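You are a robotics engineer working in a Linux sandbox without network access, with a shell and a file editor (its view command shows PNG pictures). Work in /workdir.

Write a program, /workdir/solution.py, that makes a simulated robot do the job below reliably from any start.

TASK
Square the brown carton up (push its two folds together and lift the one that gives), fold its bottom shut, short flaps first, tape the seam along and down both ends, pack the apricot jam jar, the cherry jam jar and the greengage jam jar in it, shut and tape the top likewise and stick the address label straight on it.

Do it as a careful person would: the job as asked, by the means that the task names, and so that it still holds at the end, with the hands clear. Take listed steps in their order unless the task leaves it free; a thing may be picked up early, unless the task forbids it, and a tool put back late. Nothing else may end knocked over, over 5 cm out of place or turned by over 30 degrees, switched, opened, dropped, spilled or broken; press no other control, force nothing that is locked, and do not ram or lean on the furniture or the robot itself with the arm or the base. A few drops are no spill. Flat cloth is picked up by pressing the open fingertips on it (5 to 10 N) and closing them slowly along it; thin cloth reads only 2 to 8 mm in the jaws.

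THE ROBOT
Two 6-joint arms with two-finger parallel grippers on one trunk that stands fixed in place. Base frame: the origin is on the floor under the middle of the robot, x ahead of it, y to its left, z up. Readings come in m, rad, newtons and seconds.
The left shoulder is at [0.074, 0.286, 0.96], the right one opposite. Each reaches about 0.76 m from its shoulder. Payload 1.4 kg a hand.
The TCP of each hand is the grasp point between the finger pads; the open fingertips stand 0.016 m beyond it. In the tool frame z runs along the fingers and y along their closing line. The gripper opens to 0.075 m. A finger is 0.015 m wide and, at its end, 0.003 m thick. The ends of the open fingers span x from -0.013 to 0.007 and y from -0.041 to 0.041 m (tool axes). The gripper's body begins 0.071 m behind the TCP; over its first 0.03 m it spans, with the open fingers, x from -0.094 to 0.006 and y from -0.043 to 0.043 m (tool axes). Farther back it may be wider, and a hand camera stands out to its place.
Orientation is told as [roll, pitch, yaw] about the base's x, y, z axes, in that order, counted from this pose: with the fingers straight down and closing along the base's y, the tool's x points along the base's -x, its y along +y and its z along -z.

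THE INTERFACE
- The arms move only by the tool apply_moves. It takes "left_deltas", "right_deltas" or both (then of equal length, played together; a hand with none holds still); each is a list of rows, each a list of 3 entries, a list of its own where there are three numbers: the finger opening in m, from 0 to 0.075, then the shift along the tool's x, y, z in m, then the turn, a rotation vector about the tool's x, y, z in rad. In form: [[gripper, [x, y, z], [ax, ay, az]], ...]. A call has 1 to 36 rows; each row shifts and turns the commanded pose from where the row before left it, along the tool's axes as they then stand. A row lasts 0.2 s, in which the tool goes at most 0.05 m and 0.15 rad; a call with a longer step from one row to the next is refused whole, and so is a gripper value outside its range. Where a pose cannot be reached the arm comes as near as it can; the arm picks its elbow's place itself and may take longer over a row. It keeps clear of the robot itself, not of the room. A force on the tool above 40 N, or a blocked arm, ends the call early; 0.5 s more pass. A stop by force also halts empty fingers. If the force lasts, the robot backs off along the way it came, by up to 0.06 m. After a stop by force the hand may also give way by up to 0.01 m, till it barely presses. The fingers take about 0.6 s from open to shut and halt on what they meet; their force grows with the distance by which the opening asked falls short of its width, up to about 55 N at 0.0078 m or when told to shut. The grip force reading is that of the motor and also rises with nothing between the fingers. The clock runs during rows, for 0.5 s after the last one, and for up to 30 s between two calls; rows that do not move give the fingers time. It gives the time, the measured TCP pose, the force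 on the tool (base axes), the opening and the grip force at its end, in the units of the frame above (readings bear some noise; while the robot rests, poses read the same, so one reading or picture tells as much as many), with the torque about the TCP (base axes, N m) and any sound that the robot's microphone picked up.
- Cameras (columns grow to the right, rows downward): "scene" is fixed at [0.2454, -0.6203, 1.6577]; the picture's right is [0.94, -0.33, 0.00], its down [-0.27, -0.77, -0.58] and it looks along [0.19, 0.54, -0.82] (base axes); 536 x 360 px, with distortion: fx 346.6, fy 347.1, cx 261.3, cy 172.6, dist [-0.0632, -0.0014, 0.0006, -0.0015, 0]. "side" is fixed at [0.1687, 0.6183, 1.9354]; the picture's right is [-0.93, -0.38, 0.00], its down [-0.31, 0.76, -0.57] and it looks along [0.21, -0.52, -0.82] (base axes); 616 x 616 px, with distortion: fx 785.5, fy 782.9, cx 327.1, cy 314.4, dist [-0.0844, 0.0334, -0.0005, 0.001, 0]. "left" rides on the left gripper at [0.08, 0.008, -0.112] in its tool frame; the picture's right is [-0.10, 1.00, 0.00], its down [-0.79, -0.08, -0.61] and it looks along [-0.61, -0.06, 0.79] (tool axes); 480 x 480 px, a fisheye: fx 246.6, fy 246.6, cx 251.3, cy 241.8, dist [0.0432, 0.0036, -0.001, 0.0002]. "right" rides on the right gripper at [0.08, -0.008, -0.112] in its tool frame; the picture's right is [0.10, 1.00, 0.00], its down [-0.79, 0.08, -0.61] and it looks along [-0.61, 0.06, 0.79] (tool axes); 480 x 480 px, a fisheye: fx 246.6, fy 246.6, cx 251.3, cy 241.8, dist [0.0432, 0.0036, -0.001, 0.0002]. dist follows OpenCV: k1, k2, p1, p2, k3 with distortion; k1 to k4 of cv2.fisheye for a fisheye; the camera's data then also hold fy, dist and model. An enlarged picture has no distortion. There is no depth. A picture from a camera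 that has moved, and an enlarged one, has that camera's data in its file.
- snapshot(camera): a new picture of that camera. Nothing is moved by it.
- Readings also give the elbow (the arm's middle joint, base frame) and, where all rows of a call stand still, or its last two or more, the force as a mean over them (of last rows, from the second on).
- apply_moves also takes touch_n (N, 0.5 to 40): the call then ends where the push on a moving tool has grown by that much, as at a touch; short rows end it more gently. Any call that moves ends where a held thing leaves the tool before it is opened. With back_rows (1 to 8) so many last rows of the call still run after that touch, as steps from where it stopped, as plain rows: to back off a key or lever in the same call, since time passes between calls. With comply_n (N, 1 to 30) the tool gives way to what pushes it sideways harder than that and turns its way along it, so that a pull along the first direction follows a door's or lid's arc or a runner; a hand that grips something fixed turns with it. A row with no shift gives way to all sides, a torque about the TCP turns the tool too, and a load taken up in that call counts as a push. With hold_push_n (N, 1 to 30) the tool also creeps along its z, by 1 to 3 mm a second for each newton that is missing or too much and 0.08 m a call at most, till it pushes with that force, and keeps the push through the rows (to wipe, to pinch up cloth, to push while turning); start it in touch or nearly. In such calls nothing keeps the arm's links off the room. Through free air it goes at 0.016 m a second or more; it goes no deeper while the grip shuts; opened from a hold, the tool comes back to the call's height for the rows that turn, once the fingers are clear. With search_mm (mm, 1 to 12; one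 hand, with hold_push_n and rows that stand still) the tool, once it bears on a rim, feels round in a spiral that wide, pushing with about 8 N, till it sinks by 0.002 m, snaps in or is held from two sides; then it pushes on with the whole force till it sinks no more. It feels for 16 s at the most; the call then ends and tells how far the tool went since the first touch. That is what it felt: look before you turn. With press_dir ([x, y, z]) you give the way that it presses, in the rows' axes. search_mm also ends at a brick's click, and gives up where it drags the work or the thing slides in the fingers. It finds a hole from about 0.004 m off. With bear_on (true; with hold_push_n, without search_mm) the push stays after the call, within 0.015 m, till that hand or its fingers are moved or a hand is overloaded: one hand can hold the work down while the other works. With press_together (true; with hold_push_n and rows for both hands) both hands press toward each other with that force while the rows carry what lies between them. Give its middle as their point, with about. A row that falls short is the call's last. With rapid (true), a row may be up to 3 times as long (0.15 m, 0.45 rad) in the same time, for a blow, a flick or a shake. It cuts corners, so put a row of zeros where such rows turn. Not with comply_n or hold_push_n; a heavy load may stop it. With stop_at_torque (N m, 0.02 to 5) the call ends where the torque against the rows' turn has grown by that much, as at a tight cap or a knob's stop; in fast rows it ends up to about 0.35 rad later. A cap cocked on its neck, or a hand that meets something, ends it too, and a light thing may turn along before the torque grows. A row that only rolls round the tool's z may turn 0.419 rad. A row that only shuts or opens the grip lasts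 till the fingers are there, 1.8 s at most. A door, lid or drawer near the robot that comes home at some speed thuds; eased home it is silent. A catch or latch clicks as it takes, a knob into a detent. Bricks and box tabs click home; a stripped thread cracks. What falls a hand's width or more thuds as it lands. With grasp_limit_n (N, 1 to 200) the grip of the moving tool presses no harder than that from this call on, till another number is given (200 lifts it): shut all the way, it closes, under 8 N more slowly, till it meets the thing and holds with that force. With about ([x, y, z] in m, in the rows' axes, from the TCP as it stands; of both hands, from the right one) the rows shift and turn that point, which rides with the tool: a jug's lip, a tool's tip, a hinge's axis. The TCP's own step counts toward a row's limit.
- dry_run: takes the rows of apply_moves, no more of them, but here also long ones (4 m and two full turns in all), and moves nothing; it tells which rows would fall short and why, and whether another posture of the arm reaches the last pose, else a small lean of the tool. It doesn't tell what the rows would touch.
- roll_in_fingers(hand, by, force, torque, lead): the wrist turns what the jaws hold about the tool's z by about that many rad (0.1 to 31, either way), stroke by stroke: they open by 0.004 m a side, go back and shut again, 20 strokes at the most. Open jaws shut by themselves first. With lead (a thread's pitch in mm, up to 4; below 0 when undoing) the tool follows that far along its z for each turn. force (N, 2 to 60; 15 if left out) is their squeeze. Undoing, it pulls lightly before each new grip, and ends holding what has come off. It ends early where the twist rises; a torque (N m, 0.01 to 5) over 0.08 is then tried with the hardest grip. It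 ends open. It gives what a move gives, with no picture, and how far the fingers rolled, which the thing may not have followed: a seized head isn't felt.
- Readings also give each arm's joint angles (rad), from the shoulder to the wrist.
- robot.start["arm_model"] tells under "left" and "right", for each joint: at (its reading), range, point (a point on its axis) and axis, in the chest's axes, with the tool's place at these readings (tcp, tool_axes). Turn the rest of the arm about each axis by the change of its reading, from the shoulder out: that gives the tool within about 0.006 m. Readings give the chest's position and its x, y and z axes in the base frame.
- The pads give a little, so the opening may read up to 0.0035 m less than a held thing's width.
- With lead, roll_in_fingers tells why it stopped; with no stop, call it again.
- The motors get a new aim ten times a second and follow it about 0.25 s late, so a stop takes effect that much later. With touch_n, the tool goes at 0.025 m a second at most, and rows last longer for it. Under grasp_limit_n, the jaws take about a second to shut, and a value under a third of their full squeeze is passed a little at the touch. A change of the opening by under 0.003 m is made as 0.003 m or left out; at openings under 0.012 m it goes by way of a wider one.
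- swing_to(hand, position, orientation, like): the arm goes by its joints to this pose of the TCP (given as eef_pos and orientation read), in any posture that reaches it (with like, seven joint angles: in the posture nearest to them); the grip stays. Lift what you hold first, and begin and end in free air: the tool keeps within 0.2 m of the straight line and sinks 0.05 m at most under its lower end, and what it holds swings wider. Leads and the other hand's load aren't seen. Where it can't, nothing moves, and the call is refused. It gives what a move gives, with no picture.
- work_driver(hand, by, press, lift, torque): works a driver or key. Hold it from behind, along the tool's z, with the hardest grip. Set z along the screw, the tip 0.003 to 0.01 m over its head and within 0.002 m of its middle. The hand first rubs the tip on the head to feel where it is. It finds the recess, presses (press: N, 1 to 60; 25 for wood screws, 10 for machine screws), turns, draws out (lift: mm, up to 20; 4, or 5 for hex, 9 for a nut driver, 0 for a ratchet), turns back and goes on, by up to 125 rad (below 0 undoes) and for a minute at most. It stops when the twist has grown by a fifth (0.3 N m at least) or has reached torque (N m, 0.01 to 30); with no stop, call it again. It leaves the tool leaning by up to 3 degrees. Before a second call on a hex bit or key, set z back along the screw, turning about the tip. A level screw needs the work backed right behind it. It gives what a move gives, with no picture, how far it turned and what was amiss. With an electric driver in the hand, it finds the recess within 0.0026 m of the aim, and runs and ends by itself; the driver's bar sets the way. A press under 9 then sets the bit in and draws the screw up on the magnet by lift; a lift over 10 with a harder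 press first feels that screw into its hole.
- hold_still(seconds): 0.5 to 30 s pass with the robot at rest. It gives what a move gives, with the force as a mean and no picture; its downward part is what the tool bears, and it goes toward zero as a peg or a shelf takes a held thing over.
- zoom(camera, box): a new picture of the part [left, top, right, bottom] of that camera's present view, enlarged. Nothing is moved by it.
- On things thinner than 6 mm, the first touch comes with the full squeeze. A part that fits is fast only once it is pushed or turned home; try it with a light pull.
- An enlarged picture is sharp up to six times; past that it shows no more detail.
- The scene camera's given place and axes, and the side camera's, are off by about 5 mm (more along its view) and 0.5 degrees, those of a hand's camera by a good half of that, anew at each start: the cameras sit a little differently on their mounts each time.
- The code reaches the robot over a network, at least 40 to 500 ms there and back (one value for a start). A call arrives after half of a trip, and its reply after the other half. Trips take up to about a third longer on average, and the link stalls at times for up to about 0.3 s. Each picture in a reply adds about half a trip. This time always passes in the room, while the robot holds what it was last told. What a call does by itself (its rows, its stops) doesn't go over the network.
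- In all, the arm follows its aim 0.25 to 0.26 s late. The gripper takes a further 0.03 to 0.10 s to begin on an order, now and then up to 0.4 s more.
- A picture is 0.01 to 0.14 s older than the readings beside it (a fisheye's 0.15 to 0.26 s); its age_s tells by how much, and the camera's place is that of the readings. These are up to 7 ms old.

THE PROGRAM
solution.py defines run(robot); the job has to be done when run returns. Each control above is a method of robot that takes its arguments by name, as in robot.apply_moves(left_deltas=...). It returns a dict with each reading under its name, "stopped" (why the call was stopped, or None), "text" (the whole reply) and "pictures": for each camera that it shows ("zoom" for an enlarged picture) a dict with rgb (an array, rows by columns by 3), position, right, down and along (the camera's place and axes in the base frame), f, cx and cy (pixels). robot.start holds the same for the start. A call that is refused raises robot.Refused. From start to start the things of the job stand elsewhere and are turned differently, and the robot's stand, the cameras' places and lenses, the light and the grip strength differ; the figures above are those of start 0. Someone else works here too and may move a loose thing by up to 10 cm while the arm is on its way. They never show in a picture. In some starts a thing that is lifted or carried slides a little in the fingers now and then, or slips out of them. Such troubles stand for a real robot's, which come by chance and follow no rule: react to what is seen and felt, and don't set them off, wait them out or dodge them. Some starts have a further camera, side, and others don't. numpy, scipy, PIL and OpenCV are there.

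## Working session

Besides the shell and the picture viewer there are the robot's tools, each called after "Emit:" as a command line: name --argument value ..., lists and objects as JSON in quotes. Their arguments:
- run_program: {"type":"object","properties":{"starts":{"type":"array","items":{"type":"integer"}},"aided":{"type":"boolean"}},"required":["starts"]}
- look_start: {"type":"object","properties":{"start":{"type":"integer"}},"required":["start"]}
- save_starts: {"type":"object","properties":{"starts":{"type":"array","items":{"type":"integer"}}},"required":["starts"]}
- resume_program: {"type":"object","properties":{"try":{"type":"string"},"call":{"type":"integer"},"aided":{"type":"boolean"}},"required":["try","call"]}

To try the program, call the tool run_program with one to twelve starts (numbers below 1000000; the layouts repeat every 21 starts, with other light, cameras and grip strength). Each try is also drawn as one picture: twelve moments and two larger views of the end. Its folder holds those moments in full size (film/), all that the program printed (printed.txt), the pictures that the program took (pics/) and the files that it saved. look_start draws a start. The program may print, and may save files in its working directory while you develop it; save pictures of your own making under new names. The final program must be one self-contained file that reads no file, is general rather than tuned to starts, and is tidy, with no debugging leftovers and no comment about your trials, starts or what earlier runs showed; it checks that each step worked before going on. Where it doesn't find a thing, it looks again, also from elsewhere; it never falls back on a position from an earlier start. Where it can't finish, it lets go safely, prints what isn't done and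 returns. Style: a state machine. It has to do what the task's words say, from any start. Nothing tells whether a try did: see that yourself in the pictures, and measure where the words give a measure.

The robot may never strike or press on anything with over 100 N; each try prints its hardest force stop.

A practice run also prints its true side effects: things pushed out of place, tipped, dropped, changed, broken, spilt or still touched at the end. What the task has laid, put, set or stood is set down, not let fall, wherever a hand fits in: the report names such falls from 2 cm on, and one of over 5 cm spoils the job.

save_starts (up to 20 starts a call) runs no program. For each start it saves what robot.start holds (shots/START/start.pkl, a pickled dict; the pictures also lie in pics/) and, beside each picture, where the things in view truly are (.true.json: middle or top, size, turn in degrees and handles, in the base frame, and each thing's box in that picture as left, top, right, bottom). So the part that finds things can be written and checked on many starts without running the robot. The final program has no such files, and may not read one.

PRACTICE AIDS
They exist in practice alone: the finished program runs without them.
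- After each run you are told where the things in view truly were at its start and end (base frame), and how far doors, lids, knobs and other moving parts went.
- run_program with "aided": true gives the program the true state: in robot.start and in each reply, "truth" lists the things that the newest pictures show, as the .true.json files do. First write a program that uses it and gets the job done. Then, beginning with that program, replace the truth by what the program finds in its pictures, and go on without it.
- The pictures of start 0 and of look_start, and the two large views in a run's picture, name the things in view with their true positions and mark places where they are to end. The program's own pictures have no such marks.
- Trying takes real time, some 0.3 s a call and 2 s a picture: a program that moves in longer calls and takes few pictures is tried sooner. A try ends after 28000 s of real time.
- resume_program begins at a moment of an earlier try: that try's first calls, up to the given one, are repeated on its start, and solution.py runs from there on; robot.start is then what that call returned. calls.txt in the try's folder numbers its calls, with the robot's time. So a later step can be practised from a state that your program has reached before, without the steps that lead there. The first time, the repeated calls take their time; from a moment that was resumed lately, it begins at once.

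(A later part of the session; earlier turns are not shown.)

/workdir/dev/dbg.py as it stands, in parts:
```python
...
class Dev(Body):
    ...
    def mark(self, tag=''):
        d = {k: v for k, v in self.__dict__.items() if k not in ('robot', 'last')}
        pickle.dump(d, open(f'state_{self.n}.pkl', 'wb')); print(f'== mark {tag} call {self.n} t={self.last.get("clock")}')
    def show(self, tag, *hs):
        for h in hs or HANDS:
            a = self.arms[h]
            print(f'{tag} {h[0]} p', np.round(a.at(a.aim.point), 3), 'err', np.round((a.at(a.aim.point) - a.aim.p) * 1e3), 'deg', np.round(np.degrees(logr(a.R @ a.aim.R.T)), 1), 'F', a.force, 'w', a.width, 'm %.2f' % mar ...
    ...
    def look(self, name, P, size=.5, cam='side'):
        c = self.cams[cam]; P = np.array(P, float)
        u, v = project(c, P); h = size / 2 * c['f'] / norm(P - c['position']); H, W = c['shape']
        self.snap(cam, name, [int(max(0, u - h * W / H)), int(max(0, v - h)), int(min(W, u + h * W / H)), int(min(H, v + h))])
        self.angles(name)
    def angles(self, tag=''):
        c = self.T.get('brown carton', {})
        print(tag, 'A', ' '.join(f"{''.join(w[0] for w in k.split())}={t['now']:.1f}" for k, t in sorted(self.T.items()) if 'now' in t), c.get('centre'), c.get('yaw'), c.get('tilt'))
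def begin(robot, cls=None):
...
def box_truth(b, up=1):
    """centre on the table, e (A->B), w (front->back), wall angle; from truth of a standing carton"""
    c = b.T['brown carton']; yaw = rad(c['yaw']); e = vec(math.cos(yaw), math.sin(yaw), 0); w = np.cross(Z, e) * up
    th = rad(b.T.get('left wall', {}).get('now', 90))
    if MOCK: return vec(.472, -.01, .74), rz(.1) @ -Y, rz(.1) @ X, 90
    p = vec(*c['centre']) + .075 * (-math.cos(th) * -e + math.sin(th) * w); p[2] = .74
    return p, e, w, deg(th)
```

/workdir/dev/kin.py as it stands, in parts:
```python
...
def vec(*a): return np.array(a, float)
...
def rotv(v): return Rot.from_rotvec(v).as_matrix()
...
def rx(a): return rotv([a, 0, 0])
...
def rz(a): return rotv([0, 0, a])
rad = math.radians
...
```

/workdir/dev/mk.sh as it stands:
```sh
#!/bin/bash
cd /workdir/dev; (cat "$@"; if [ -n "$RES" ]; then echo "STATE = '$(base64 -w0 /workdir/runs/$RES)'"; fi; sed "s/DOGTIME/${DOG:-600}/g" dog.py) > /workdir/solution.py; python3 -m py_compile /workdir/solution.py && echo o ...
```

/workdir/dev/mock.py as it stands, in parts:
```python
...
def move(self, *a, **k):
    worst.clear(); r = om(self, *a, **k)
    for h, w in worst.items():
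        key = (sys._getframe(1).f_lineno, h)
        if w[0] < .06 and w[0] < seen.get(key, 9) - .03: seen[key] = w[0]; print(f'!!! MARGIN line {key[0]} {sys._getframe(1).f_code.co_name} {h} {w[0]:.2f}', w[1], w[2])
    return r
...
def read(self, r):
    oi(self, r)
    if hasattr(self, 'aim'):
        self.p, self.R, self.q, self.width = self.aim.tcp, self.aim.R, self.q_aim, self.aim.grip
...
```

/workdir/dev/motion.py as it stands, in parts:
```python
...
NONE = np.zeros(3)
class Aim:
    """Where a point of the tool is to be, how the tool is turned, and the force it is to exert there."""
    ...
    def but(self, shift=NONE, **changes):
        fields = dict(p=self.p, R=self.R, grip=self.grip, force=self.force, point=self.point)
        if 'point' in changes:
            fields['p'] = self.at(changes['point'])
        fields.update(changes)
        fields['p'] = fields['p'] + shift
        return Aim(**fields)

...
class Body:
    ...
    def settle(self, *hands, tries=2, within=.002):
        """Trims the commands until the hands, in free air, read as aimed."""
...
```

```bash
cd /workdir/dev; for f in e_wedge e_door e_stand e_short e_over; do echo "#### $f"; cat $f.py; done; cat mock.py mont.py; ls ../runs/046_start0
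```

```text
#### e_wedge
def run(robot):
    b = begin(robot); T = b.T
    def geo():
        T = b.T; c = vec(*T['brown carton']['centre']); yaw = rad(T['brown carton']['yaw']); c[2] = .74
        e = vec(math.cos(yaw), math.sin(yaw), 0); Q = rz(yaw + math.pi/2)
        return c - e*.105, e, -Q @ X, Q
    A, e, n, Q = geo()
    P = lambda s, d, z: A + e*s + n*d + Z*z
    g = .06
    RR = lambda t: Q @ rz(.3) @ ry(-t) @ rz(-math.pi/2) @ DOWN
    RL = lambda t: Q @ rz(-.45) @ ry(-t) @ rz(-.9) @ DOWN
    z0 = [0, 0]
    R = lambda d, z, f=NONE, t=.95, s=.235: Aim(P(s, d, z + z0[1]), RR(t), g, f, vec(-.003, -g/2-.003, .016))
    L = lambda z, f=NONE: Aim(P(.14, -.145, z), RL(.85), 0, f, vec(.003, 0, .016))
    b.move(left=[L(.12).but(n*.05, by_joints=True), L(.04)], right=[R(.145, .15).but(by_joints=True), R(.145, .025)]); b.show('above')
    b.move(left=L(0, -Z*7), right=R(.145, -.003, -Z*1), speed=.05); b.show('down'); b.angles()
    z0[1] = b.right.at(b.right.aim.point)[2] - .74
    b.move(right=R(.14, .004), speed=.04); b.show('hover', 'right')
    u = unit(-n - e*.35)
    b.move(right=R(.108, .003, u*2), left=L(0, -Z*7 - u*2), speed=.04); b.show('in'); b.angles()
    b.mark()
    b.move(right=[R(.108, .025, u*2 + Z*.5, t=1.05), R(.10, .07, u*2 + Z*.5, t=1.2)], speed=.04); b.show('up'); b.angles()
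    b.snap('right', 'a0')
    b.move(right=R(.08, .065, u*3 + Z*1, t=1.2, s=.225), left=L(0, -Z*7 - u*3), speed=.04); b.show('in'); b.angles()
    b.move(right=R(.055, .06, u*4 + Z*1, t=1.2, s=.215), left=L(0, -Z*7 - u*4), speed=.04); b.show('in'); b.angles()
    b.snap('right', 'a1'); b.look('a2', P(.2, .05, .03), .4); b.mark()
#### e_door
def run(robot):
    b = begin(robot)
    b.move(left=b.left.aim.but(vec(-.03, .06, .1)), right=b.right.aim.but(point=TIP, grip=0), speed=.1, rest=3); b.show('grip'); b.angles()
    def axes(tilt): 
        Q = rz(.4) @ ry(math.pi/2 - tilt); return Q, Q @ -Y, Q @ -X, Q @ Z
    RH = rz(.3) @ ry(-math.pi/2) @ rz(-math.pi/2) @ DOWN
    Q, e, d, w = axes(.45)
    G = Aim(vec(.435, -.03, .995), Q @ RH, 0, point=TIP)
    lft = Aim(vec(.39, .2, 1.03), rz(-1.)  @ ry(-.25) @ DOWN, 0, point=TIP)
    b.move(left=lft.but(vec(0, .1, 0), by_joints=True))
    b.move(right=[Aim(vec(.46, -.05, .93), rz(.2) @ ry(.7) @ RH, 0, point=TIP), G], speed=.12); b.show('V'); b.look('a0', G.p - Z*.1, .5)
    b.mark()
    t = b.T['left wall']; D = vec(*t['pivot']); D += d * (.036 - (D - vec(*t['centre'])) @ d); off = (D - G.p) @ np.column_stack([e, d, w]); print('D', D, off)
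    if MOCK: off = vec(-.056, -.04, .01)
    def L(th, f, gap=.007):
        Q, e, d, w = axes(.45 - .3*min(th, 90)/90)
        g = G.but(vec(-.015, -.04, 0)*min(th, 90)/90, R=Q @ RH)
        D = g.p + np.column_stack([e, d, w]) @ off
        th = rad(th); u, m = -math.cos(th)*e - math.sin(th)*w, math.cos(th)*w - math.sin(th)*e
        c = D + .12*u + gap*m
        return dict(left=Aim(c, frame(-d - .36*m, x=u), 0, -m*f, TIP), right=g.but(point=g.R.T @ (c - g.tcp), force=m*f*.9))
    b.move(left=[L(0, 0, .04)['left'].but(d*.08, R=rz(-1.) @ ry(-.35) @ DOWN), L(0, 0, .04)['left']])
    b.move(**L(2, 1), speed=.05); b.show('touch'); b.angles()
    for th in 20, 40, 60, 80, 100, 115, 125:
        b.move(**L(th, min(6, 2 + th/6)), speed=.08); b.show(f'{th}'); b.angles()
    b.look('a1', G.p - Z*.1, .5); b.mark()
    for th in 105, 90, 75:
        b.move(**L(th, 0), speed=.06); b.angles()
    b.look('a2', G.p - Z*.1, .5); b.mark()
#### e_stand
def run(robot):
    b = begin(robot)
    def axes(tilt, yaw): 
        Q = rz(yaw) @ ry(math.pi/2 - tilt); return Q, Q @ -Y, Q @ -X, Q @ Z
    RH = rz(.3) @ ry(-math.pi/2) @ rz(-math.pi/2) @ DOWN
    off = vec(-.056, -.04, .01)
    def L(th, f, gap=.007, yaw=.3, y=.05):
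        Q, e, d, w = axes(.45, yaw)
        g = Aim(vec(.43, y, 1.015), Q @ RH, 0, point=TIP)
        D = g.p + np.column_stack([e, d, w]) @ off
        th = rad(th); u, m = -math.cos(th)*e - math.sin(th)*w, math.cos(th)*w - math.sin(th)*e
        c = D + .12*u + gap*m - d*.02
        return dict(left=Aim(c, frame(-d - 1.1*m, x=u), 0, -m*f, TIP), right=g.but(point=g.R.T @ (c - g.tcp), force=m*f*.9))
    b.move(left=b.left.aim.but(Y*.06)); b.angles()
    b.move(**L(70, 0, .03, y=.02)); b.angles()
    b.move(**L(101, 1.5), speed=.08); b.angles()
    b.move(**L(132, 2), speed=.08, rest=5); b.angles()
    b.move(**L(100, 0), speed=.08); b.angles('back')
    b.move(**L(65, 0, .03), speed=.08); b.angles('back'); b.mark()
    Q = axes(.3, .15)[0]
    b.move(left=b.left.aim.but(vec(0, .12, .04)), right=Aim(vec(.455, .0, .985), Q @ RH, 0, point=TIP), speed=.1); b.look('a0', vec(.45, -.05, .88), .5)
    b.move(right=b.right.aim.but(grip=.05), rest=3); b.angles()
    b.move(right=b.right.aim.but(vec(-.04, -.02, .07)), speed=.08)
    b.move(right=Aim(vec(.38, -.28, 1.0), ry(-.2) @ DOWN, .05, point=TIP, by_joints=True)); b.look('a1', vec(.45, -.05, .88), .5); b.mark()
    c, e, w, th = box_truth(b); print(c, e, th)
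    def F(phi, f, gap=.003, rho=.052):
        out = {}
        for h, o in ('left', -e), ('right', e):
            a = rad(phi); u, m = -o*math.sin(a) + Z*math.cos(a), o*math.cos(a) + Z*math.sin(a)
            out[h] = Aim(c + o*.103 + Z*.168 + u*rho + m*(gap + .003), frame(-Z - .85*o, x=o), .06, -m*f, TIP)
        return out
    b.move(**{h: a.but(by_joints=True) for h, a in F(0, 0, .04).items()}); b.look('a2', vec(.45, -.05, .88), .5)
    for phi, f in (5, 2), (10, 4), (20, 5), (35, 6), (50, 6), (70, 6), (90, 6), (110, 6):
        b.move(**F(phi, f), speed=.06); b.show(f'{phi}'); b.angles()
    b.look('a3', vec(.45, -.05, .88), .5); b.mark()
    b.move(**F(40, 0, .01), speed=.06); b.look('a4', vec(.45, -.05, .88), .5); b.mark()
#### e_short
def run(robot):
    b = begin(robot)
    c, e, w, th = box_truth(b); print(c, e, th)
    g = .04
    def F(phi, f, gap=.003, rho=.058):
        out = {}
        for h, o in ('left', -e), ('right', e):
            a = rad(phi); u, m = -o*math.sin(a) + Z*math.cos(a), o*math.cos(a) + Z*math.sin(a)
            R = frame(-Z - (.15 + .4*min(phi, 90)/90)*o + .45*w, x=-w); s = np.sign(R[:, 1] @ o)
            out[h] = Aim(c + o*.105 + Z*.168 + u*rho + m*(gap + .003), R, g, -m*f, vec(-.003, s*g/2, .016))
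        return out
    b.move(**{h: [a.but(Z*.04 - X*.02, by_joints=True), a] for h, a in F(0, 0, .015).items()}); b.settle('left', 'right')
    for phi, f in (2, .5), (6, 1.5), (9, 2), (12, 2.5), (16, 3), (22, 3), (30, 3), (45, 3), (70, 3), (90, 3), (110, 3):
        b.move(**F(phi, f), speed=.06); b.show(f'{phi}'); b.angles()
        if phi in (6, 30): b.look(f'a{phi}', c + Z*.14, .5)
        if not MOCK and b.T['left wall']['now'] < 55: break
    b.look('a3', c + Z*.14, .5); b.mark()
    b.move(**F(0, 0, .01), speed=.06); b.look('a4', c + Z*.14, .5); b.mark()
#### e_over
def run(robot):
    b = begin(robot)
    c, e, w, th = box_truth(b); print(c, e, th)
    def F(din, h, f=0):
        out = {}
        for hand, o in ('left', -e), ('right', e):
            m = unit(Z*din - o*h)
            out[hand] = Aim(c + o*(.103 - din) + Z*(.168 + h), frame(-Z - .42*o + .15*w, x=o), 0, m*-f if h > 0 else (o*-h - Z*din)/math.hypot(h, din)*f, TIP)
        return out
    b.move(**{h: a.but(by_joints=True) for h, a in F(.04, .075).items()}); b.angles()
    b.move(**F(.045, 0, 3), speed=.06); b.show('90'); b.angles()
    b.move(**F(.04, -.03, 4), speed=.06); b.show('127'); b.angles()
    b.move(**F(.045, .06), speed=.06); b.angles('free')
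    b.move(**F(.04, -.03, 4), speed=.06); b.call('hold_still', seconds=8); b.angles()
    b.move(**F(.045, .06), speed=.06); b.angles('free')
    b.move(**F(.04, -.03, 4), speed=.06)
    b.move(**F(.032, -.05, 5), speed=.06); b.show('147'); b.look('a0', c + Z*.14, .5)
    b.move(**F(.045, .06), speed=.06); b.angles('free')
    b.call('hold_still', seconds=8); b.look('a1', c + Z*.14, .5); b.mark()
"""Runs /workdir/solution.py on an ideal arm with a frozen world: catches python errors and unreachable poses."""
import sys, os, pickle, json, glob, numpy as np, types
start = int(sys.argv[1]) if len(sys.argv) > 1 else 0
os.makedirs('/tmp/mock', exist_ok=True); os.chdir('/tmp/mock')
m = types.ModuleType('solution'); sys.modules['solution'] = m
exec(compile(open('/workdir/solution.py').read(), 'solution.py', 'exec'), m.__dict__)
S = pickle.load(open(f'/workdir/shots/{start}/start.pkl', 'rb')); T = {}
for f in glob.glob(f'/workdir/shots/{start}/pics/*.true.json'):
    for t in json.load(open(f))['things']: T[t['name']] = t
T.setdefault('red tape gun', {'name': 'red tape gun', 'centre': [.67, -.344, .769], 'yaw': -90., 'handles': [[.653, -.251, .769]]})
S['truth'] = list(T.values())
worst = {}; seen = {}
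m.MOCK = True
oc = m.Arm.command
def cmd(self, aim):
    mg = m.margin(self.hand, aim.tcp, aim.R)
    if mg < worst.get(self.hand, (9,))[0]: worst[self.hand] = (mg, np.round(m.ik(self.hand, aim.tcp, aim.R)[0], 2), np.round(aim.tcp, 3))
    return oc(self, aim)
m.Arm.command = cmd
om = m.Body.move
def move(self, *a, **k):
    worst.clear(); r = om(self, *a, **k)
    for h, w in worst.items():
        key = (sys._getframe(1).f_lineno, h)
        if w[0] < .06 and w[0] < seen.get(key, 9) - .03: seen[key] = w[0]; print(f'!!! MARGIN line {key[0]} {sys._getframe(1).f_code.co_name} {h} {w[0]:.2f}', w[1], w[2])
    return r
m.Body.move = move
oi = m.Arm.read
def read(self, r):
    oi(self, r)
    if hasattr(self, 'aim'):
        self.p, self.R, self.q, self.width = self.aim.tcp, self.aim.R, self.q_aim, self.aim.grip
m.Arm.read = read
m.Dev.show = m.Dev.angles = lambda *a, **k: None
class R:
    start = S; t = 0
    class Refused(Exception): pass
    def rep(s, **k): return {**S, 'text': 'clock', 'clock': round(R.t, 1), **k}
    def apply_moves(s, **k):
        for h in m.HANDS:
            for g, d, w in k.get(h + '_deltas', []): assert np.linalg.norm(d) <= .05 and np.linalg.norm(w) <= .15 and 0 <= g <= .075
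        R.t += .7 + .2 * max(len(k.get(h + '_deltas', [])) for h in m.HANDS); return s.rep()
    def zoom(s, camera, box): return s.rep(pictures={'zoom': S['pictures'][camera]})
    def __getattr__(s, n): return lambda **k: s.rep()
m.run(R()); print('sim time', R.t)
import sys,cv2,numpy as np,glob
# mont.py cols height files...
cols=int(sys.argv[1]);H=int(sys.argv[2]);ims=[]
for f in sys.argv[3:]:
    a=cv2.imread(f)
    if a is None: print('missing',f); continue
    a=cv2.resize(a,(int(a.shape[1]*H/a.shape[0]),H),interpolation=cv2.INTER_AREA if a.shape[0]>H else cv2.INTER_CUBIC)
    cv2.putText(a,f.split('/')[-1][:-4],(3,14),0,.5,(0,255,0),1);ims.append(a)
rows=[np.hstack(ims[i:i+cols]) for i in range(0,len(ims),cols)]
W=max(r.shape[1] for r in rows)
cv2.imwrite('/tmp/m.png',np.vstack([np.pad(r,((0,0),(0,W-r.shape[1]),(0,0))) for r in rows]))
a0.pkl
a0.png
a1.pkl
a1.png
a2.pkl
a2.png
calls.txt
film
film.png
pics
printed.txt
solution.py
state_128.pkl
state_134.pkl
```

```bash
cd /workdir; python3 dev/mont.py 2 600 start0/pics/000_scene.png start0/pics/000_side.png runs/046_start0/a1.png runs/046_start0/a2.png; cat start0/pics/000_side.true.json 2>/dev/null | head -c 3000; ls start0/pics shots/0 shots/0/pics
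```

```text
shots/0:
pics
start.pkl

shots/0/pics:
000_left.json
000_left.png
000_left.true.json
000_right.json
000_right.png
000_right.true.json
000_scene.json
000_scene.png
000_scene.true.json
000_side.json
000_side.png
000_side.true.json

start0/pics:
000_left.json
000_left.png
000_right.json
000_right.png
000_scene.json
000_scene.png
000_side.json
000_side.png
```

View /tmp/m.png

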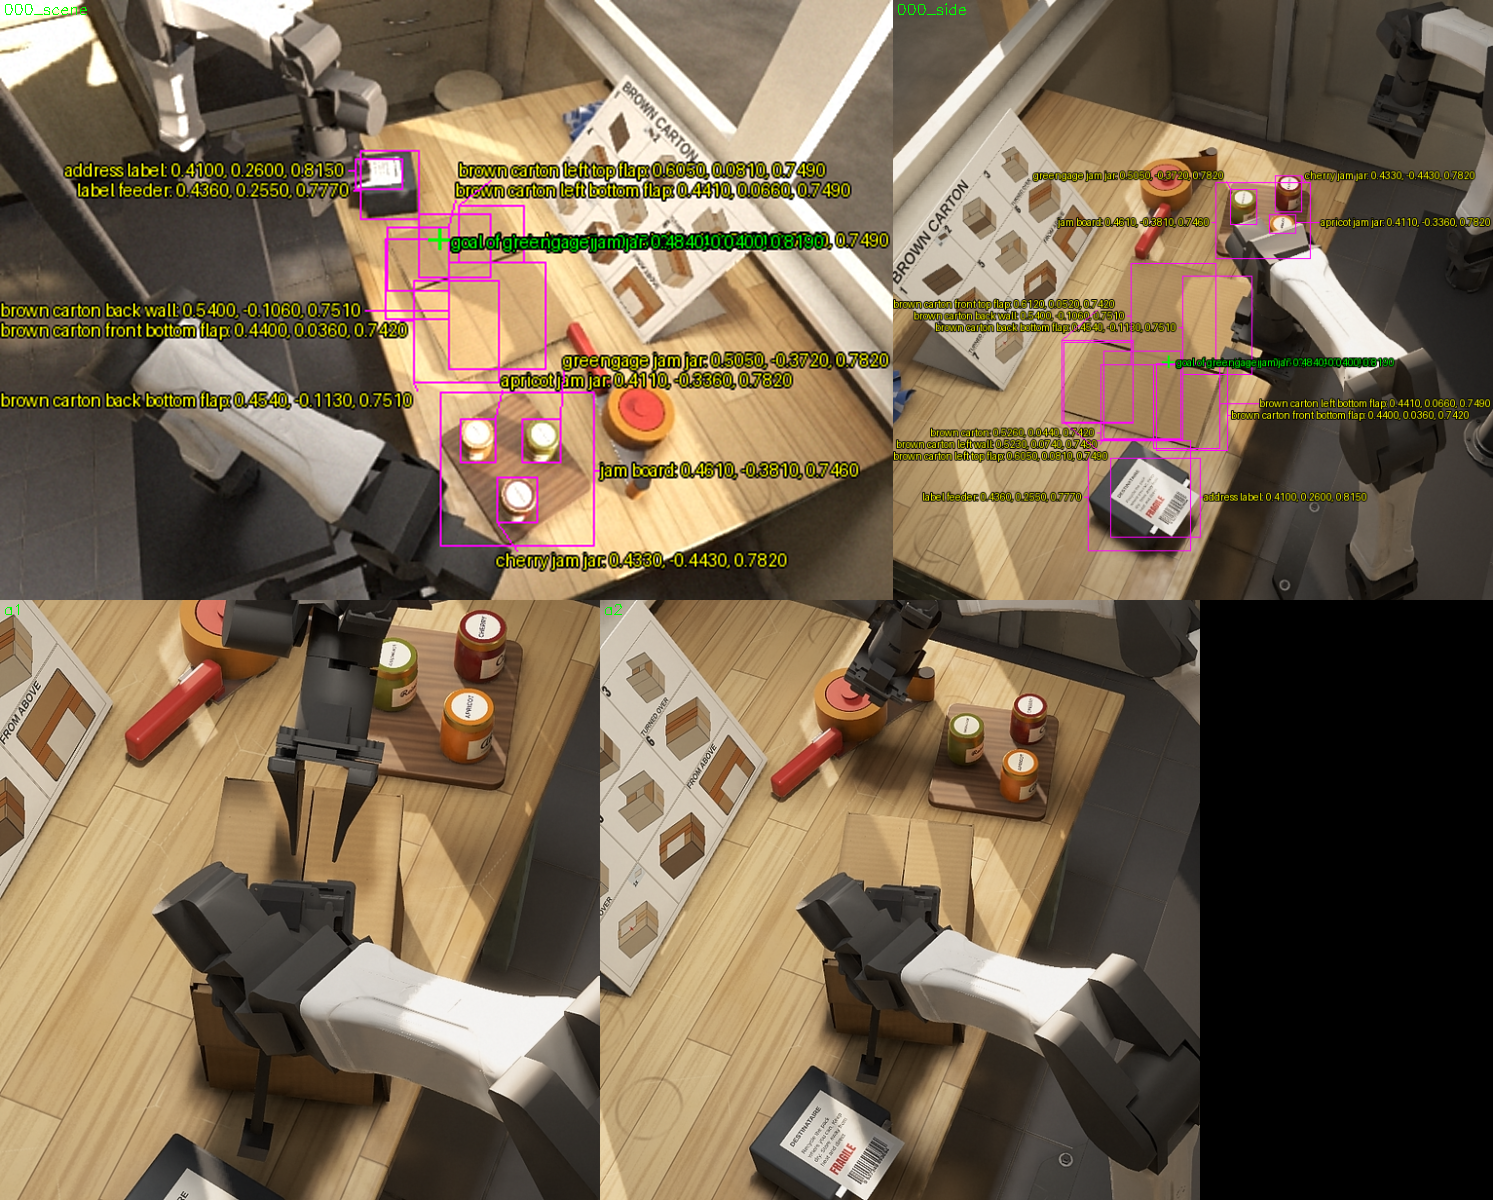

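```bash
cd /workdir/dev; python3 - <<'E'
import pickle,glob
for f in sorted(glob.glob('/workdir/runs/04*_start0/a*.pkl'))+sorted(glob.glob('/workdir/runs/03[34]_start0/a*.pkl')):
    try:
        p,t,_=pickle.load(open(f,'rb'))
    except Exception as e: print(f,e); continue
    for x in t or []:
        if 'gun' in x['name']: print(f[14:],x)
E
cat ../runs/046_start0/printed.txt | tail -30
```

```text
046_start0/a2.pkl {'name': 'red tape gun', 'centre': [0.695, -0.345, 0.769], 'size': [0.307, 0.125, 0.058], 'yaw': -108.0, 'tilt': 0, 'foot_top_z': [0.74, 0.798], 'handles': [[0.707, -0.251, 0.769]]}
034_start0/a0.pkl {'name': 'red tape gun', 'centre': [0.67, -0.344, 0.769], 'size': [0.307, 0.125, 0.058], 'yaw': -90.0, 'tilt': 0, 'foot_top_z': [0.74, 0.798], 'handles': [[0.653, -0.251, 0.769]]}
034_start0/a1.pkl {'name': 'red tape gun', 'centre': [0.673, -0.345, 0.781], 'size': [0.307, 0.125, 0.058], 'yaw': -91.0, 'tilt': 22, 'foot_top_z': [0.724, 0.838], 'handles': [[0.659, -0.252, 0.77]]}
034_start0/a2.pkl {'name': 'red tape gun', 'centre': [0.613, -0.347, 0.856], 'size': [0.307, 0.125, 0.058], 'yaw': -92.0, 'tilt': 19, 'foot_top_z': [0.801, 0.911], 'handles': [[0.6, -0.254, 0.846]]}
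034_start0/a3.pkl {'name': 'red tape gun', 'centre': [0.548, -0.116, 1.011], 'size': [0.307, 0.125, 0.058], 'yaw': -74.0, 'tilt': 87, 'foot_top_z': [0.844, 1.178], 'handles': [[0.532, -0.071, 1.093]]}
034_start0/a4.pkl {'name': 'red tape gun', 'centre': [0.548, -0.116, 1.011], 'size': [0.307, 0.125, 0.058], 'yaw': -74.0, 'tilt': 87, 'foot_top_z': [0.844, 1.178], 'handles': [[0.532, -0.071, 1.093]]}
[ 0.4495 -0.0138  0.74  ] [ 0.2756 -0.9613  0.    ] 88.8
0 l p [0.456 0.072 0.913] err [ 0.  1. -0.] deg [-0.2  1.3 -0.1] F [-0.9  0.1  8.7] w 0.0139 m 0.84
0 r p [ 0.387 -0.011  0.977] err [-0.  0.  7.] deg [ 0.2 -0.5 -0. ] F [ 0.2 -0.6  0.9] w 0.0299 m 0.56
 A bbf=90.3 btf=1.8 bw=91.9 fbf=37.4 ftf=-6.2 lbf=90.7 ltf=-0.6 lw=88.1 rbf=90.6 rw=88.1 [0.38, -0.034, 0.864] -73.0 90
40 l p [0.451 0.069 0.913] err [-6. -2. -0.] deg [-0.7  2.3 -0.8] F [-0.9 -0.4  8.7] w 0.0139 m 0.84
40 r p [ 0.41  -0.007  0.959] err [ 7. -0. -1.] deg [ 0.3 -1.   0.2] F [-4.3 -0.9 -0.3] w 0.0302 m 0.56
 A bbf=90.3 btf=1.7 bw=91.9 fbf=38.9 ftf=-6.0 lbf=90.7 ltf=-0.6 lw=88.1 rbf=90.6 rw=88.1 [0.38, -0.034, 0.864] -73.0 90
65 l p [0.449 0.068 0.912] err [-8. -3. -1.] deg [-0.8  2.9 -1.1] F [-0.5  0.6  9.5] w 0.0139 m 0.84
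65 r p [ 0.424 -0.001  0.938] err [ 4.  0. -4.] deg [-0.3 -0.4 -0.1] F [-3.1 -0.9  2.3] w 0.0302 m 0.57
 A bbf=90.3 btf=1.7 bw=91.9 fbf=66.2 ftf=-6.1 lbf=90.7 ltf=-0.6 lw=88.1 rbf=90.6 rw=88.1 [0.38, -0.034, 0.864] -73.0 90
90 l p [0.45  0.068 0.912] err [-6. -3. -1.] deg [-1.   2.6 -1.1] F [-1.5  0.4  9.4] w 0.0139 m 0.84
90 r p [ 0.425 -0.001  0.914] err [-2. -1. -4.] deg [-0.6  0.5  0. ] F [0.2 1.3 8.6] w 0.0299 m 0.59
 A bbf=90.3 btf=1.6 bw=91.9 fbf=90.3 ftf=-5.9 lbf=90.7 ltf=-0.6 lw=88.1 rbf=90.6 rw=88.1 [0.38, -0.034, 0.864] -73.0 90
a0 A bbf=90.3 btf=1.6 bw=91.9 fbf=90.3 ftf=-6.0 lbf=90.7 ltf=-0.6 lw=88.1 rbf=90.6 rw=88.1 [0.38, -0.034, 0.864] -73.0 90
both l p [0.43  0.064 0.911] err [ 1.  2. -7.] deg [1.4 1.  0.8] F [-0.4  0.7 15.5] w 0.0499 m 0.88
both r p [ 0.427 -0.     0.914] err [-0. -1. -4.] deg [-0.  -0.1  0.2] F [-0.6  0.1  9.3] w 0.0299 m 0.59
 A bbf=90.3 btf=1.6 bw=91.9 fbf=90.4 ftf=-6.0 lbf=90.7 ltf=-0.6 lw=88.1 rbf=90.3 rw=88.1 [0.379, -0.034, 0.864] -73.0 90
alone l p [0.43  0.064 0.911] err [ 1.  2. -7.] deg [1.3 0.9 0.8] F [ 0.7  0.4 16.4] w 0.0499 m 0.88
alone r p [ 0.436 -0.03   0.945] err [-0. -2. -3.] deg [-0.5  0.5  0. ] F [-1.4  0.7 -0.3] w 0.0299 m 0.44
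a1 A bbf=90.3 btf=1.6 bw=91.9 fbf=90.3 ftf=-6.0 lbf=90.7 ltf=-0.6 lw=88.1 rbf=90.3 rw=88.1 [0.38, -0.034, 0.864] -73.0 90
== mark  call 128 t=None
shut r p [ 0.668 -0.286  0.78 ] err [15.  3. 15.] deg [ 0.6 -3.5  1.2] F [ 0.6 -0.5  1.3] w 0.0 m 0.12
a2 A bbf=90.3 btf=1.6 bw=91.9 fbf=90.3 ftf=-6.0 lbf=90.7 ltf=-0.6 lw=88.1 rbf=90.3 [0.38, -0.034, 0.864] -73.0 90
== mark  call 134 t=None
wall 77 s
```

```bash
cd /workdir/dev; cat > e1.py <<'E'
ROLL = vec(.1965, .0333, -.004)
def run(robot):
    b = begin(robot)
    c, e, w, th = box_truth(b); print(c, e, th)
    b.move(right=b.right.aim.but(e*.06 + Z*.05 - X*.06))
    b.look('a0', vec(.67, -.34, .77), .45); t = b.T['red tape gun']; print(t)
    C = vec(*t['centre']); ya = rad(t['yaw']); u = vec(math.cos(ya), math.sin(ya), 0); v = vec(u[1], -u[0], 0)
    Rg = np.column_stack([u, v, -Z])
    grip = C + u*-.055 + v*.017 - Z*.004
    Rp = rotv(u*.45) @ Rg
    b.move(right=[Aim(grip + vec(-.08, 0, .12), rotv(u*.6) @ Rg, .06, by_joints=True), Aim(grip - Rp[:, 2]*.05, Rp, .06)])
    b.settle('right')
    b.move(right=Aim(grip, Rp, .06), speed=.06); b.show('at', 'right')
    b.move(right=Aim(grip, Rp, 0), rest=5); b.show('shut', 'right')
    b.right.load = (4., vec(.09, -.02, 0))
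    b.move(right=Aim(grip + vec(-.08, -.03, .14), Rp, 0), speed=.1)
    az = math.atan2(e[0], -e[1]); m = -e
    def G(p, lean, f=NONE): return Aim(p, rz(az) @ rx(-rad(lean)) @ np.column_stack([-Z, Y, X]), 0, f, ROLL)
    top = c + Z*.174
    p0 = top + e*(.105 + .012) - Z*.055
    b.move(right=G(p0 + e*.06 + Z*.04, -10).but(by_joints=True), speed=.12)
    b.move(right=G(p0 + e*.02, -10), speed=.08); b.settle('right'); b.show('ready'); b.look('a1', p0, .4, 'scene'); print(b.T.get('red tape gun')); b.mark()
    hold = b.left.aim
    def go(tag, p, lean, f):
        b.move(right=G(p, lean, f), left=hold.but(force=hold.force - f*vec(1, 1, 0)), speed=.05); b.show(tag); b.angles()
    go('touch', p0, -10, m*5); b.look('a2', p0, .4, 'scene')
    go('up', p0 + Z*.05, -10, m*5); b.look('a3', p0, .4, 'scene')
    edge = top + e*.105
    go('edge', edge + (e + Z)*.0085, 0, (m - Z)*3.5)
    go('top', edge + Z*.012 + m*.01, 0, -Z*5)
    go('top', edge + Z*.012 + m*.07, 0, -Z*5); b.look('a4', p0, .4, 'scene'); b.look('a5', top, .5); b.mark()
E
RES=046_start0/state_128.pkl DOG=250 ./mk.sh kin.py motion.py dbg.py e1.py; timeout 60 python3 mock.py
```

```text
ok
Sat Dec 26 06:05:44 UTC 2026
[ 0.472 -0.01   0.74 ] [ 0.0998 -0.995   0.    ] 90
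{'name': 'red tape gun', 'centre': [0.67, -0.344, 0.769], 'yaw': -90.0, 'handles': [[0.653, -0.251, 0.769]]}
{'name': 'red tape gun', 'centre': [0.67, -0.344, 0.769], 'yaw': -90.0, 'handles': [[0.653, -0.251, 0.769]]}
== mark  call 137 t=18.7
== mark  call 146 t=27.2
wall 1 s
sim time 27.2
```

Emit:
resume_program --try "046_start0" --call 128 --aided true

```text
start 0: the program crashed; ended at 248 s after 2 calls; force stops 0; side effects: parcel back bottom is still touched; parcel front bottom is still touched; picture: runs/047_start0/film.png
truly, at the start (base frame, m): brown carton middle [0.526, 0.044, 0.742], turned -85.0 degrees; apricot jam jar middle [0.411, -0.336, 0.782], turned -78.0 degrees; brown carton inside top [0.484, 0.04, 0.819], turned -85.0 degrees; cherry jam jar middle [0.433, -0.443, 0.782], turned -78.0 degrees; greengage jam jar middle [0.505, -0.372, 0.782], turned -78.0 degrees; address label middle [0.41, 0.26, 0.815], turned -100.0 degrees; brown carton left bottom flap middle [0.441, 0.066, 0.749], turned to 0.0 degrees (shut 90.0, open 0.0); brown carton front bottom flap middle [0.44, 0.036, 0.742], turned to 0.0 degrees (shut 90.0, open 0.0); label feeder middle [0.436, 0.255, 0.777], turned -100.0 degrees; jam board middle [0.461, -0.381, 0.746], turned -78.0 degrees; brown carton back bottom flap middle [0.454, -0.113, 0.751], turned to 0.0 degrees (shut 90.0, open 0.0); brown carton left wall middle [0.523, 0.074, 0.749], turned to 2.0 degrees (shut 90.0, open 0.0); brown carton right bottom flap middle [0.46, -0.143, 0.744], turned to -0.0 degrees (shut 90.0, open 0.0); brown carton back wall middle [0.54, -0.106, 0.751], turned to 178.0 degrees (shut 90.0, open 0.0); brown carton left top flap middle [0.605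, 0.081, 0.749], turned to 0.0 degrees (shut 90.0, open 0.0); brown carton front top flap middle [0.612, 0.052, 0.742], turned to 0.0 degrees (shut 90.0, open 0.0)
truly, at the end (base frame, m): brown carton middle [0.38, -0.034, 0.864], turned -73.0 degrees; apricot jam jar middle [0.411, -0.336, 0.782], turned -78.0 degrees; brown carton inside top [0.453, -0.011, 0.906], turned -73.0 degrees; cherry jam jar middle [0.433, -0.443, 0.782], turned -78.0 degrees; greengage jam jar middle [0.505, -0.372, 0.782], turned -78.0 degrees; address label middle [0.41, 0.26, 0.815], turned -100.0 degrees; brown carton left bottom flap middle [0.433, 0.052, 0.908], turned to 90.7 degrees (shut 90.0, open 0.0); brown carton left wall middle [0.423, 0.089, 0.864], turned to 88.1 degrees (shut 90.0, open 0.0); brown carton front bottom flap middle [0.416, -0.023, 0.912], turned to 90.3 degrees (shut 90.0, open 0.0); brown carton back bottom flap middle [0.491, -0.005, 0.912], turned to 90.3 degrees (shut 90.0, open 0.0); brown carton right bottom flap middle [0.475, -0.079, 0.908], turned to 90.3 degrees (shut 90.0, open 0.0); brown carton back wall middle [0.528, 0.006, 0.864], turned to 91.9 degrees (shut 90.0, open 0.0); brown carton left top flap middle [0.423, 0.089, 0.781], turned to -0.6 degrees (shut 90.0, open 0.0); brown carton right wall middle [0.485, -0.116, 0.864], turned to 88.1 degrees (shut 90.0, open 0.0); brown carton back top flap middle [0.527, 0.006, 0.778], turned to 1.6 degrees (shut 90.0, open 0.0); brown carton front top flap middle [0.376, -0.035, 0.778], turned to -6.0 degrees (shut 90.0, open 0.0)
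truly, parts that move: brown carton left bottom flap turns from 90 (shut) to 0 (open) degrees: 0 at the start, 0 to 90.7 on the way, 90.7 at the end; brown carton front bottom flap turns from 90 (shut) to 0 (open) degrees: 0 at the start, 0 to 90.4 on the way, 90.3 at the end; brown carton back bottom flap turns from 90 (shut) to 0 (open) degrees: 0 at the start, 0 to 90.4 on the way, 90.3 at the end; brown carton left wall turns from 90 (shut) to 0 (open) degrees: 2 at the start, 2 to 88.8 on the way, 88.1 at the end; brown carton right bottom flap turns from 90 (shut) to 0 (open) degrees: -0 at the start, -0 to 90.6 on the way, 90.3 at the end; brown carton back wall turns from 90 (shut) to 0 (open) degrees: 178 at the start, 91.2 to 178 on the way, 91.9 at the end; brown carton left top flap turns from 90 (shut) to 0 (open) degrees: 0 at the start, -0.6 to 0 on the way, -0.6 at the end; brown carton front top flap turns from 90 (shut) to 0 (open) degrees: 0 at the start, -7.2 to 0 on the way, -6 at the end
[ 0.4524 -0.0145  0.74  ] [ 0.2924 -0.9563  0.    ] 88.1
a0 A bbf=90.3 btf=1.6 bw=91.9 fbf=90.3 ftf=-6.0 lbf=90.7 ltf=-0.6 lw=88.1 rbf=90.3 rw=88.1 [0.38, -0.034, 0.864] -73.0 90
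wall 5 s
Traceback (most recent call last):
  File "solution.py", line 365, in run
    _run(robot)
    ~~~~^^^^^^^
  File "solution.py", line 320, in run
    b.look('a0', vec(.67, -.34, .77), .45); t = b.T['red tape gun']; print(t)
                                                ~~~^^^^^^^^^^^^^^^^
KeyError: 'red tape gun'
```

```bash
cd /workdir/runs/047_start0; python3 ../../dev/mont.py 3 400 a0.png a1.png a2.png a3.png a4.png a5.png
```

```text
missing a1.png
missing a2.png
missing a3.png
missing a4.png
missing a5.png[ WARN:0@0.023] global loadsave.cpp:275 findDecoder imread_('a1.png'): can't open/read file: check file path/integrity
[ WARN:0@0.024] global loadsave.cpp:275 findDecoder imread_('a2.png'): can't open/read file: check file path/integrity
[ WARN:0@0.024] global loadsave.cpp:275 findDecoder imread_('a3.png'): can't open/read file: check file path/integrity
[ WARN:0@0.024] global loadsave.cpp:275 findDecoder imread_('a4.png'): can't open/read file: check file path/integrity
[ WARN:0@0.024] global loadsave.cpp:275 findDecoder imread_('a5.png'): can't open/read file: check file path/integrity
```

View /tmp/m.png

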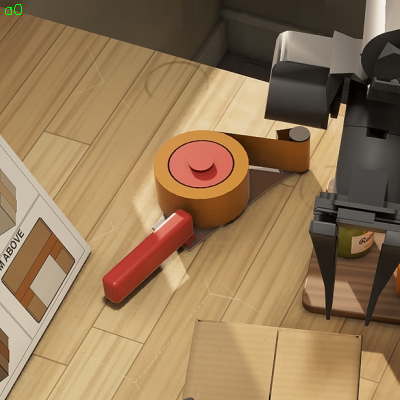

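```bash
cd /workdir/dev; python3 - <<'E'
s=open('e1.py').read()
s=s.replace("""    b.look('a0', vec(.67, -.34, .77), .45); t = b.T['red tape gun']; print(t)
    C = vec(*t['centre']); ya = rad(t['yaw']);""","""    C = vec(.695, -.345, .769); ya = rad(-108);""")
s=s.replace("b.move(right=Aim(grip, Rp, .06), speed=.06); b.show('at', 'right')","b.move(right=Aim(grip, Rp, .06), speed=.06); b.show('at', 'right'); b.look('a0', C, .4)")
open('e1.py','w').write(s)
E
RES=046_start0/state_128.pkl DOG=250 ./mk.sh kin.py motion.py dbg.py e1.py; timeout 60 python3 mock.py
```

```text
ok
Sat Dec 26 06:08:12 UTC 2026
[ 0.472 -0.01   0.74 ] [ 0.0998 -0.995   0.    ] 90
!!! MARGIN line 324 run right -0.04 [ 0.15  1.44  0.24  1.05  1.77 -1.15] [ 0.675 -0.281  0.81 ]
!!! MARGIN line 326 run right -0.16 [ 0.13  1.53  0.24  0.96  1.76 -1.16] [ 0.696 -0.287  0.765]
!!! MARGIN line 327 run right -0.16 [ 0.13  1.53  0.24  0.96  1.76 -1.16] [ 0.696 -0.287  0.765]
!!! MARGIN line 329 run right -0.12 [ 0.13  1.51  0.24  0.98  1.76 -1.17] [ 0.69  -0.29   0.775]
{'name': 'red tape gun', 'centre': [0.67, -0.344, 0.769], 'yaw': -90.0, 'handles': [[0.653, -0.251, 0.769]]}
== mark  call 137 t=19.1
== mark  call 146 t=27.6
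wall 1 s
sim time 27.6
```

```bash
cd /workdir/dev; sed -i 's/rotv(u\*.45)/rotv(u*.68)/; s/rotv(u\*.6) /rotv(u*.7) /; s/b.move(right=Aim(grip, Rp, 0), rest=5)/b.move(right=Aim(grip + Z*.01, Rp, 0), rest=5)/' e1.py
RES=046_start0/state_128.pkl DOG=250 ./mk.sh kin.py motion.py dbg.py e1.py; timeout 60 python3 mock.py
```

```text
ok
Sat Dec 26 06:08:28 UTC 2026
[ 0.472 -0.01   0.74 ] [ 0.0998 -0.995   0.    ] 90
{'name': 'red tape gun', 'centre': [0.67, -0.344, 0.769], 'yaw': -90.0, 'handles': [[0.653, -0.251, 0.769]]}
== mark  call 137 t=18.3
== mark  call 146 t=26.8
wall 1 s
sim time 26.8
```

Emit:
resume_program --try "046_start0" --call 128 --aided true

```text
start 0: the program ran to its end; ended at 279 s after 22 calls; force stops 0; side effects: parcel back bottom is still touched; parcel front bottom is still touched; picture: runs/048_start0/film.png
truly, at the start (base frame, m): brown carton middle [0.526, 0.044, 0.742], turned -85.0 degrees; apricot jam jar middle [0.411, -0.336, 0.782], turned -78.0 degrees; brown carton inside top [0.484, 0.04, 0.819], turned -85.0 degrees; cherry jam jar middle [0.433, -0.443, 0.782], turned -78.0 degrees; greengage jam jar middle [0.505, -0.372, 0.782], turned -78.0 degrees; address label middle [0.41, 0.26, 0.815], turned -100.0 degrees; brown carton left bottom flap middle [0.441, 0.066, 0.749], turned to 0.0 degrees (shut 90.0, open 0.0); brown carton front bottom flap middle [0.44, 0.036, 0.742], turned to 0.0 degrees (shut 90.0, open 0.0); label feeder middle [0.436, 0.255, 0.777], turned -100.0 degrees; jam board middle [0.461, -0.381, 0.746], turned -78.0 degrees; brown carton back bottom flap middle [0.454, -0.113, 0.751], turned to 0.0 degrees (shut 90.0, open 0.0); brown carton left wall middle [0.523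, 0.074, 0.749], turned to 2.0 degrees (shut 90.0, open 0.0); brown carton right bottom flap middle [0.46, -0.143, 0.744], turned to -0.0 degrees (shut 90.0, open 0.0); brown carton back wall middle [0.54, -0.106, 0.751], turned to 178.0 degrees (shut 90.0, open 0.0); brown carton left top flap middle [0.605, 0.081, 0.749], turned to 0.0 degrees (shut 90.0, open 0.0); brown carton front top flap middle [0.612, 0.052, 0.742], turned to 0.0 degrees (shut 90.0, open 0.0)
truly, at the end (base frame, m): brown carton middle [0.379, -0.034, 0.864], turned -73.0 degrees; apricot jam jar middle [0.411, -0.336, 0.782], turned -78.0 degrees; brown carton inside top [0.452, -0.012, 0.906], turned -73.0 degrees; cherry jam jar middle [0.433, -0.443, 0.782], turned -78.0 degrees; greengage jam jar middle [0.505, -0.372, 0.782], turned -78.0 degrees; address label middle [0.41, 0.26, 0.815], turned -100.0 degrees; brown carton left bottom flap middle [0.432, 0.052, 0.908], turned to 90.7 degrees (shut 90.0, open 0.0); brown carton back bottom flap middle [0.493, -0.004, 0.927], turned to 67.7 degrees (shut 90.0, open 0.0); brown carton front bottom flap middle [0.414, -0.023, 0.921], turned to 75.7 degrees (shut 90.0, open 0.0); brown carton left wall middle [0.422, 0.088, 0.864], turned to 88.1 degrees (shut 90.0, open 0.0); brown carton back wall middle [0.527, 0.006, 0.864], turned to 91.9 degrees (shut 90.0, open 0.0); brown carton right bottom flap middle [0.474, -0.079, 0.909], turned to 89.0 degrees (shut 90.0, open 0.0); brown carton left top flap middle [0.422, 0.089, 0.781], turned to -0.6 degrees (shut 90.0, open 0.0); brown carton back top flap middle [0.527, 0.006, 0.778], turned to 1.0 degrees (shut 90.0, open 0.0); brown carton right wall middle [0.484, -0.116, 0.864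], turned to 88.1 degrees (shut 90.0, open 0.0); brown carton front top flap middle [0.376, -0.035, 0.778], turned to -5.4 degrees (shut 90.0, open 0.0)
truly, parts that move: brown carton left bottom flap turns from 90 (shut) to 0 (open) degrees: 0 at the start, 0 to 90.7 on the way, 90.7 at the end; brown carton front bottom flap turns from 90 (shut) to 0 (open) degrees: 0 at the start, 0 to 90.3 on the way, 75.7 at the end; brown carton back bottom flap turns from 90 (shut) to 0 (open) degrees: 0 at the start, 0 to 90.3 on the way, 67.7 at the end; brown carton left wall turns from 90 (shut) to 0 (open) degrees: 2 at the start, 2 to 88.1 on the way, 88.1 at the end; brown carton right bottom flap turns from 90 (shut) to 0 (open) degrees: -0 at the start, -0 to 90.3 on the way, 89 at the end; brown carton back wall turns from 90 (shut) to 0 (open) degrees: 178 at the start, 91.9 to 178 on the way, 91.9 at the end; brown carton left top flap turns from 90 (shut) to 0 (open) degrees: 0 at the start, -0.6 to 0 on the way, -0.6 at the end; brown carton front top flap turns from 90 (shut) to 0 (open) degrees: 0 at the start, -6 to 0 on the way, -5.4 at the end
 err [ 3. -1.  3.] deg [-0.4 -0.8 -0.1] F [0.6 0.1 4.6] w 0.0499 m 0.88
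ready r p [ 0.493 -0.143  0.86 ] err [1. 3. 1.] deg [ 0.2 -0.4  0.4] F [0.2 0.2 0.4] w 0.0 m 0.66
a1 A bbf=78.3 btf=1.2 bw=91.9 fbf=82.8 ftf=-5.5 lbf=90.7 ltf=-0.6 lw=88.1 rbf=89.3 rw=88.1 [0.379, -0.034, 0.864] -73.0 90
None
== mark  call 141 t=None
touch l p [0.44  0.054 0.943] err [  6. -13.  11.] deg [-1.7 -2.8 -1.5] F [-0.7  0.4  2.1] w 0.0499 m 0.88
touch r p [ 0.461 -0.082  0.868] err [-25.  45.   9.] deg [5.6 2.3 5.9] F [ 1.5 -0.2 -0.6] w 0.0 m 0.65
 A bbf=68.2 btf=1.1 bw=91.9 fbf=76.0 ftf=-5.5 lbf=90.7 ltf=-0.6 lw=88.1 rbf=89.0 rw=88.1 [0.379, -0.034, 0.864] -73.0 90
a2 A bbf=68.2 btf=1.1 bw=91.9 fbf=76.0 ftf=-5.5 lbf=90.7 ltf=-0.6 lw=88.1 rbf=89.0 rw=88.1 [0.379, -0.034, 0.864] -73.0 90
up l p [0.44  0.054 0.943] err [  6. -13.  12.] deg [-1.7 -2.8 -1.6] F [-1.4  1.6  2.8] w 0.0499 m 0.88
up r p [ 0.46  -0.081  0.919] err [-27.  45.  10.] deg [6.  2.1 6. ] F [ 1.   0.3 -1.2] w 0.0 m 0.78
 A bbf=67.9 btf=1.1 bw=91.9 fbf=75.8 ftf=-5.5 lbf=90.7 ltf=-0.6 lw=88.1 rbf=89.0 rw=88.1 [0.379, -0.034, 0.864] -73.0 90
a3 A bbf=67.9 btf=1.1 bw=91.9 fbf=75.8 ftf=-5.5 lbf=90.7 ltf=-0.6 lw=88.1 rbf=89.0 rw=88.1 [0.379, -0.034, 0.864] -73.0 90
edge l p [0.44  0.054 0.943] err [  6. -13.  12.] deg [-1.7 -2.8 -1.6] F [-0.9  0.4  2.9] w 0.0499 m 0.88
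edge r p [ 0.445 -0.102  0.893] err [-41.  21. -29.] deg [1.5 6.9 4.4] F [-0.6 -1.4 -1.2] w 0.0 m 0.85
 A bbf=67.7 btf=1.1 bw=91.9 fbf=75.7 ftf=-5.4 lbf=90.7 ltf=-0.6 lw=88.1 rbf=89.0 rw=88.1 [0.379, -0.034, 0.864] -73.0 90
top l p [0.442 0.056 0.942] err [  7. -10.  11.] deg [-1.5 -2.7 -1.1] F [-0.6  0.5  4. ] w 0.0499 m 0.88
top r p [ 0.447 -0.127  0.885] err [-33. -22. -41.] deg [-4.6  6.9  0.2] F [-1.4 -1.2 -0.7] w 0.0 m 0.86
 A bbf=67.7 btf=1.0 bw=91.9 fbf=75.7 ftf=-5.4 lbf=90.7 ltf=-0.6 lw=88.1 rbf=89.0 rw=88.1 [0.379, -0.034, 0.864] -73.0 90
top l p [0.442 0.057 0.942] err [  7. -10.  11.] deg [-1.5 -2.7 -1.1] F [-0.7 -0.3  4. ] w 0.0499 m 0.88
top r p [ 0.427 -0.079  0.871] err [-35. -31. -55.] deg [-7.4  8.1  0.2] F [-2.  -1.  -0.3] w 0.0 m 0.90
 A bbf=67.7 btf=1.0 bw=91.9 fbf=75.7 ftf=-5.4 lbf=90.7 ltf=-0.6 lw=88.1 rbf=89.0 rw=88.1 [0.379, -0.034, 0.864] -73.0 90
a4 A bbf=67.7 btf=1.0 bw=91.9 fbf=75.7 ftf=-5.4 lbf=90.7 ltf=-0.6 lw=88.1 rbf=89.0 rw=88.1 [0.379, -0.034, 0.864] -73.0 90
a5 A bbf=67.7 btf=1.0 bw=91.9 fbf=75.7 ftf=-5.4 lbf=90.7 ltf=-0.6 lw=88.1 rbf=89.0 rw=88.1 [0.379, -0.034, 0.864] -73.0 90
== mark  call 150 t=None
wall 86 s
```

```bash
cd /workdir/runs/048_start0; python3 ../../dev/mont.py 3 400 a0.png a1.png a2.png a3.png a4.png a5.png
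```

```text
(no output)
```

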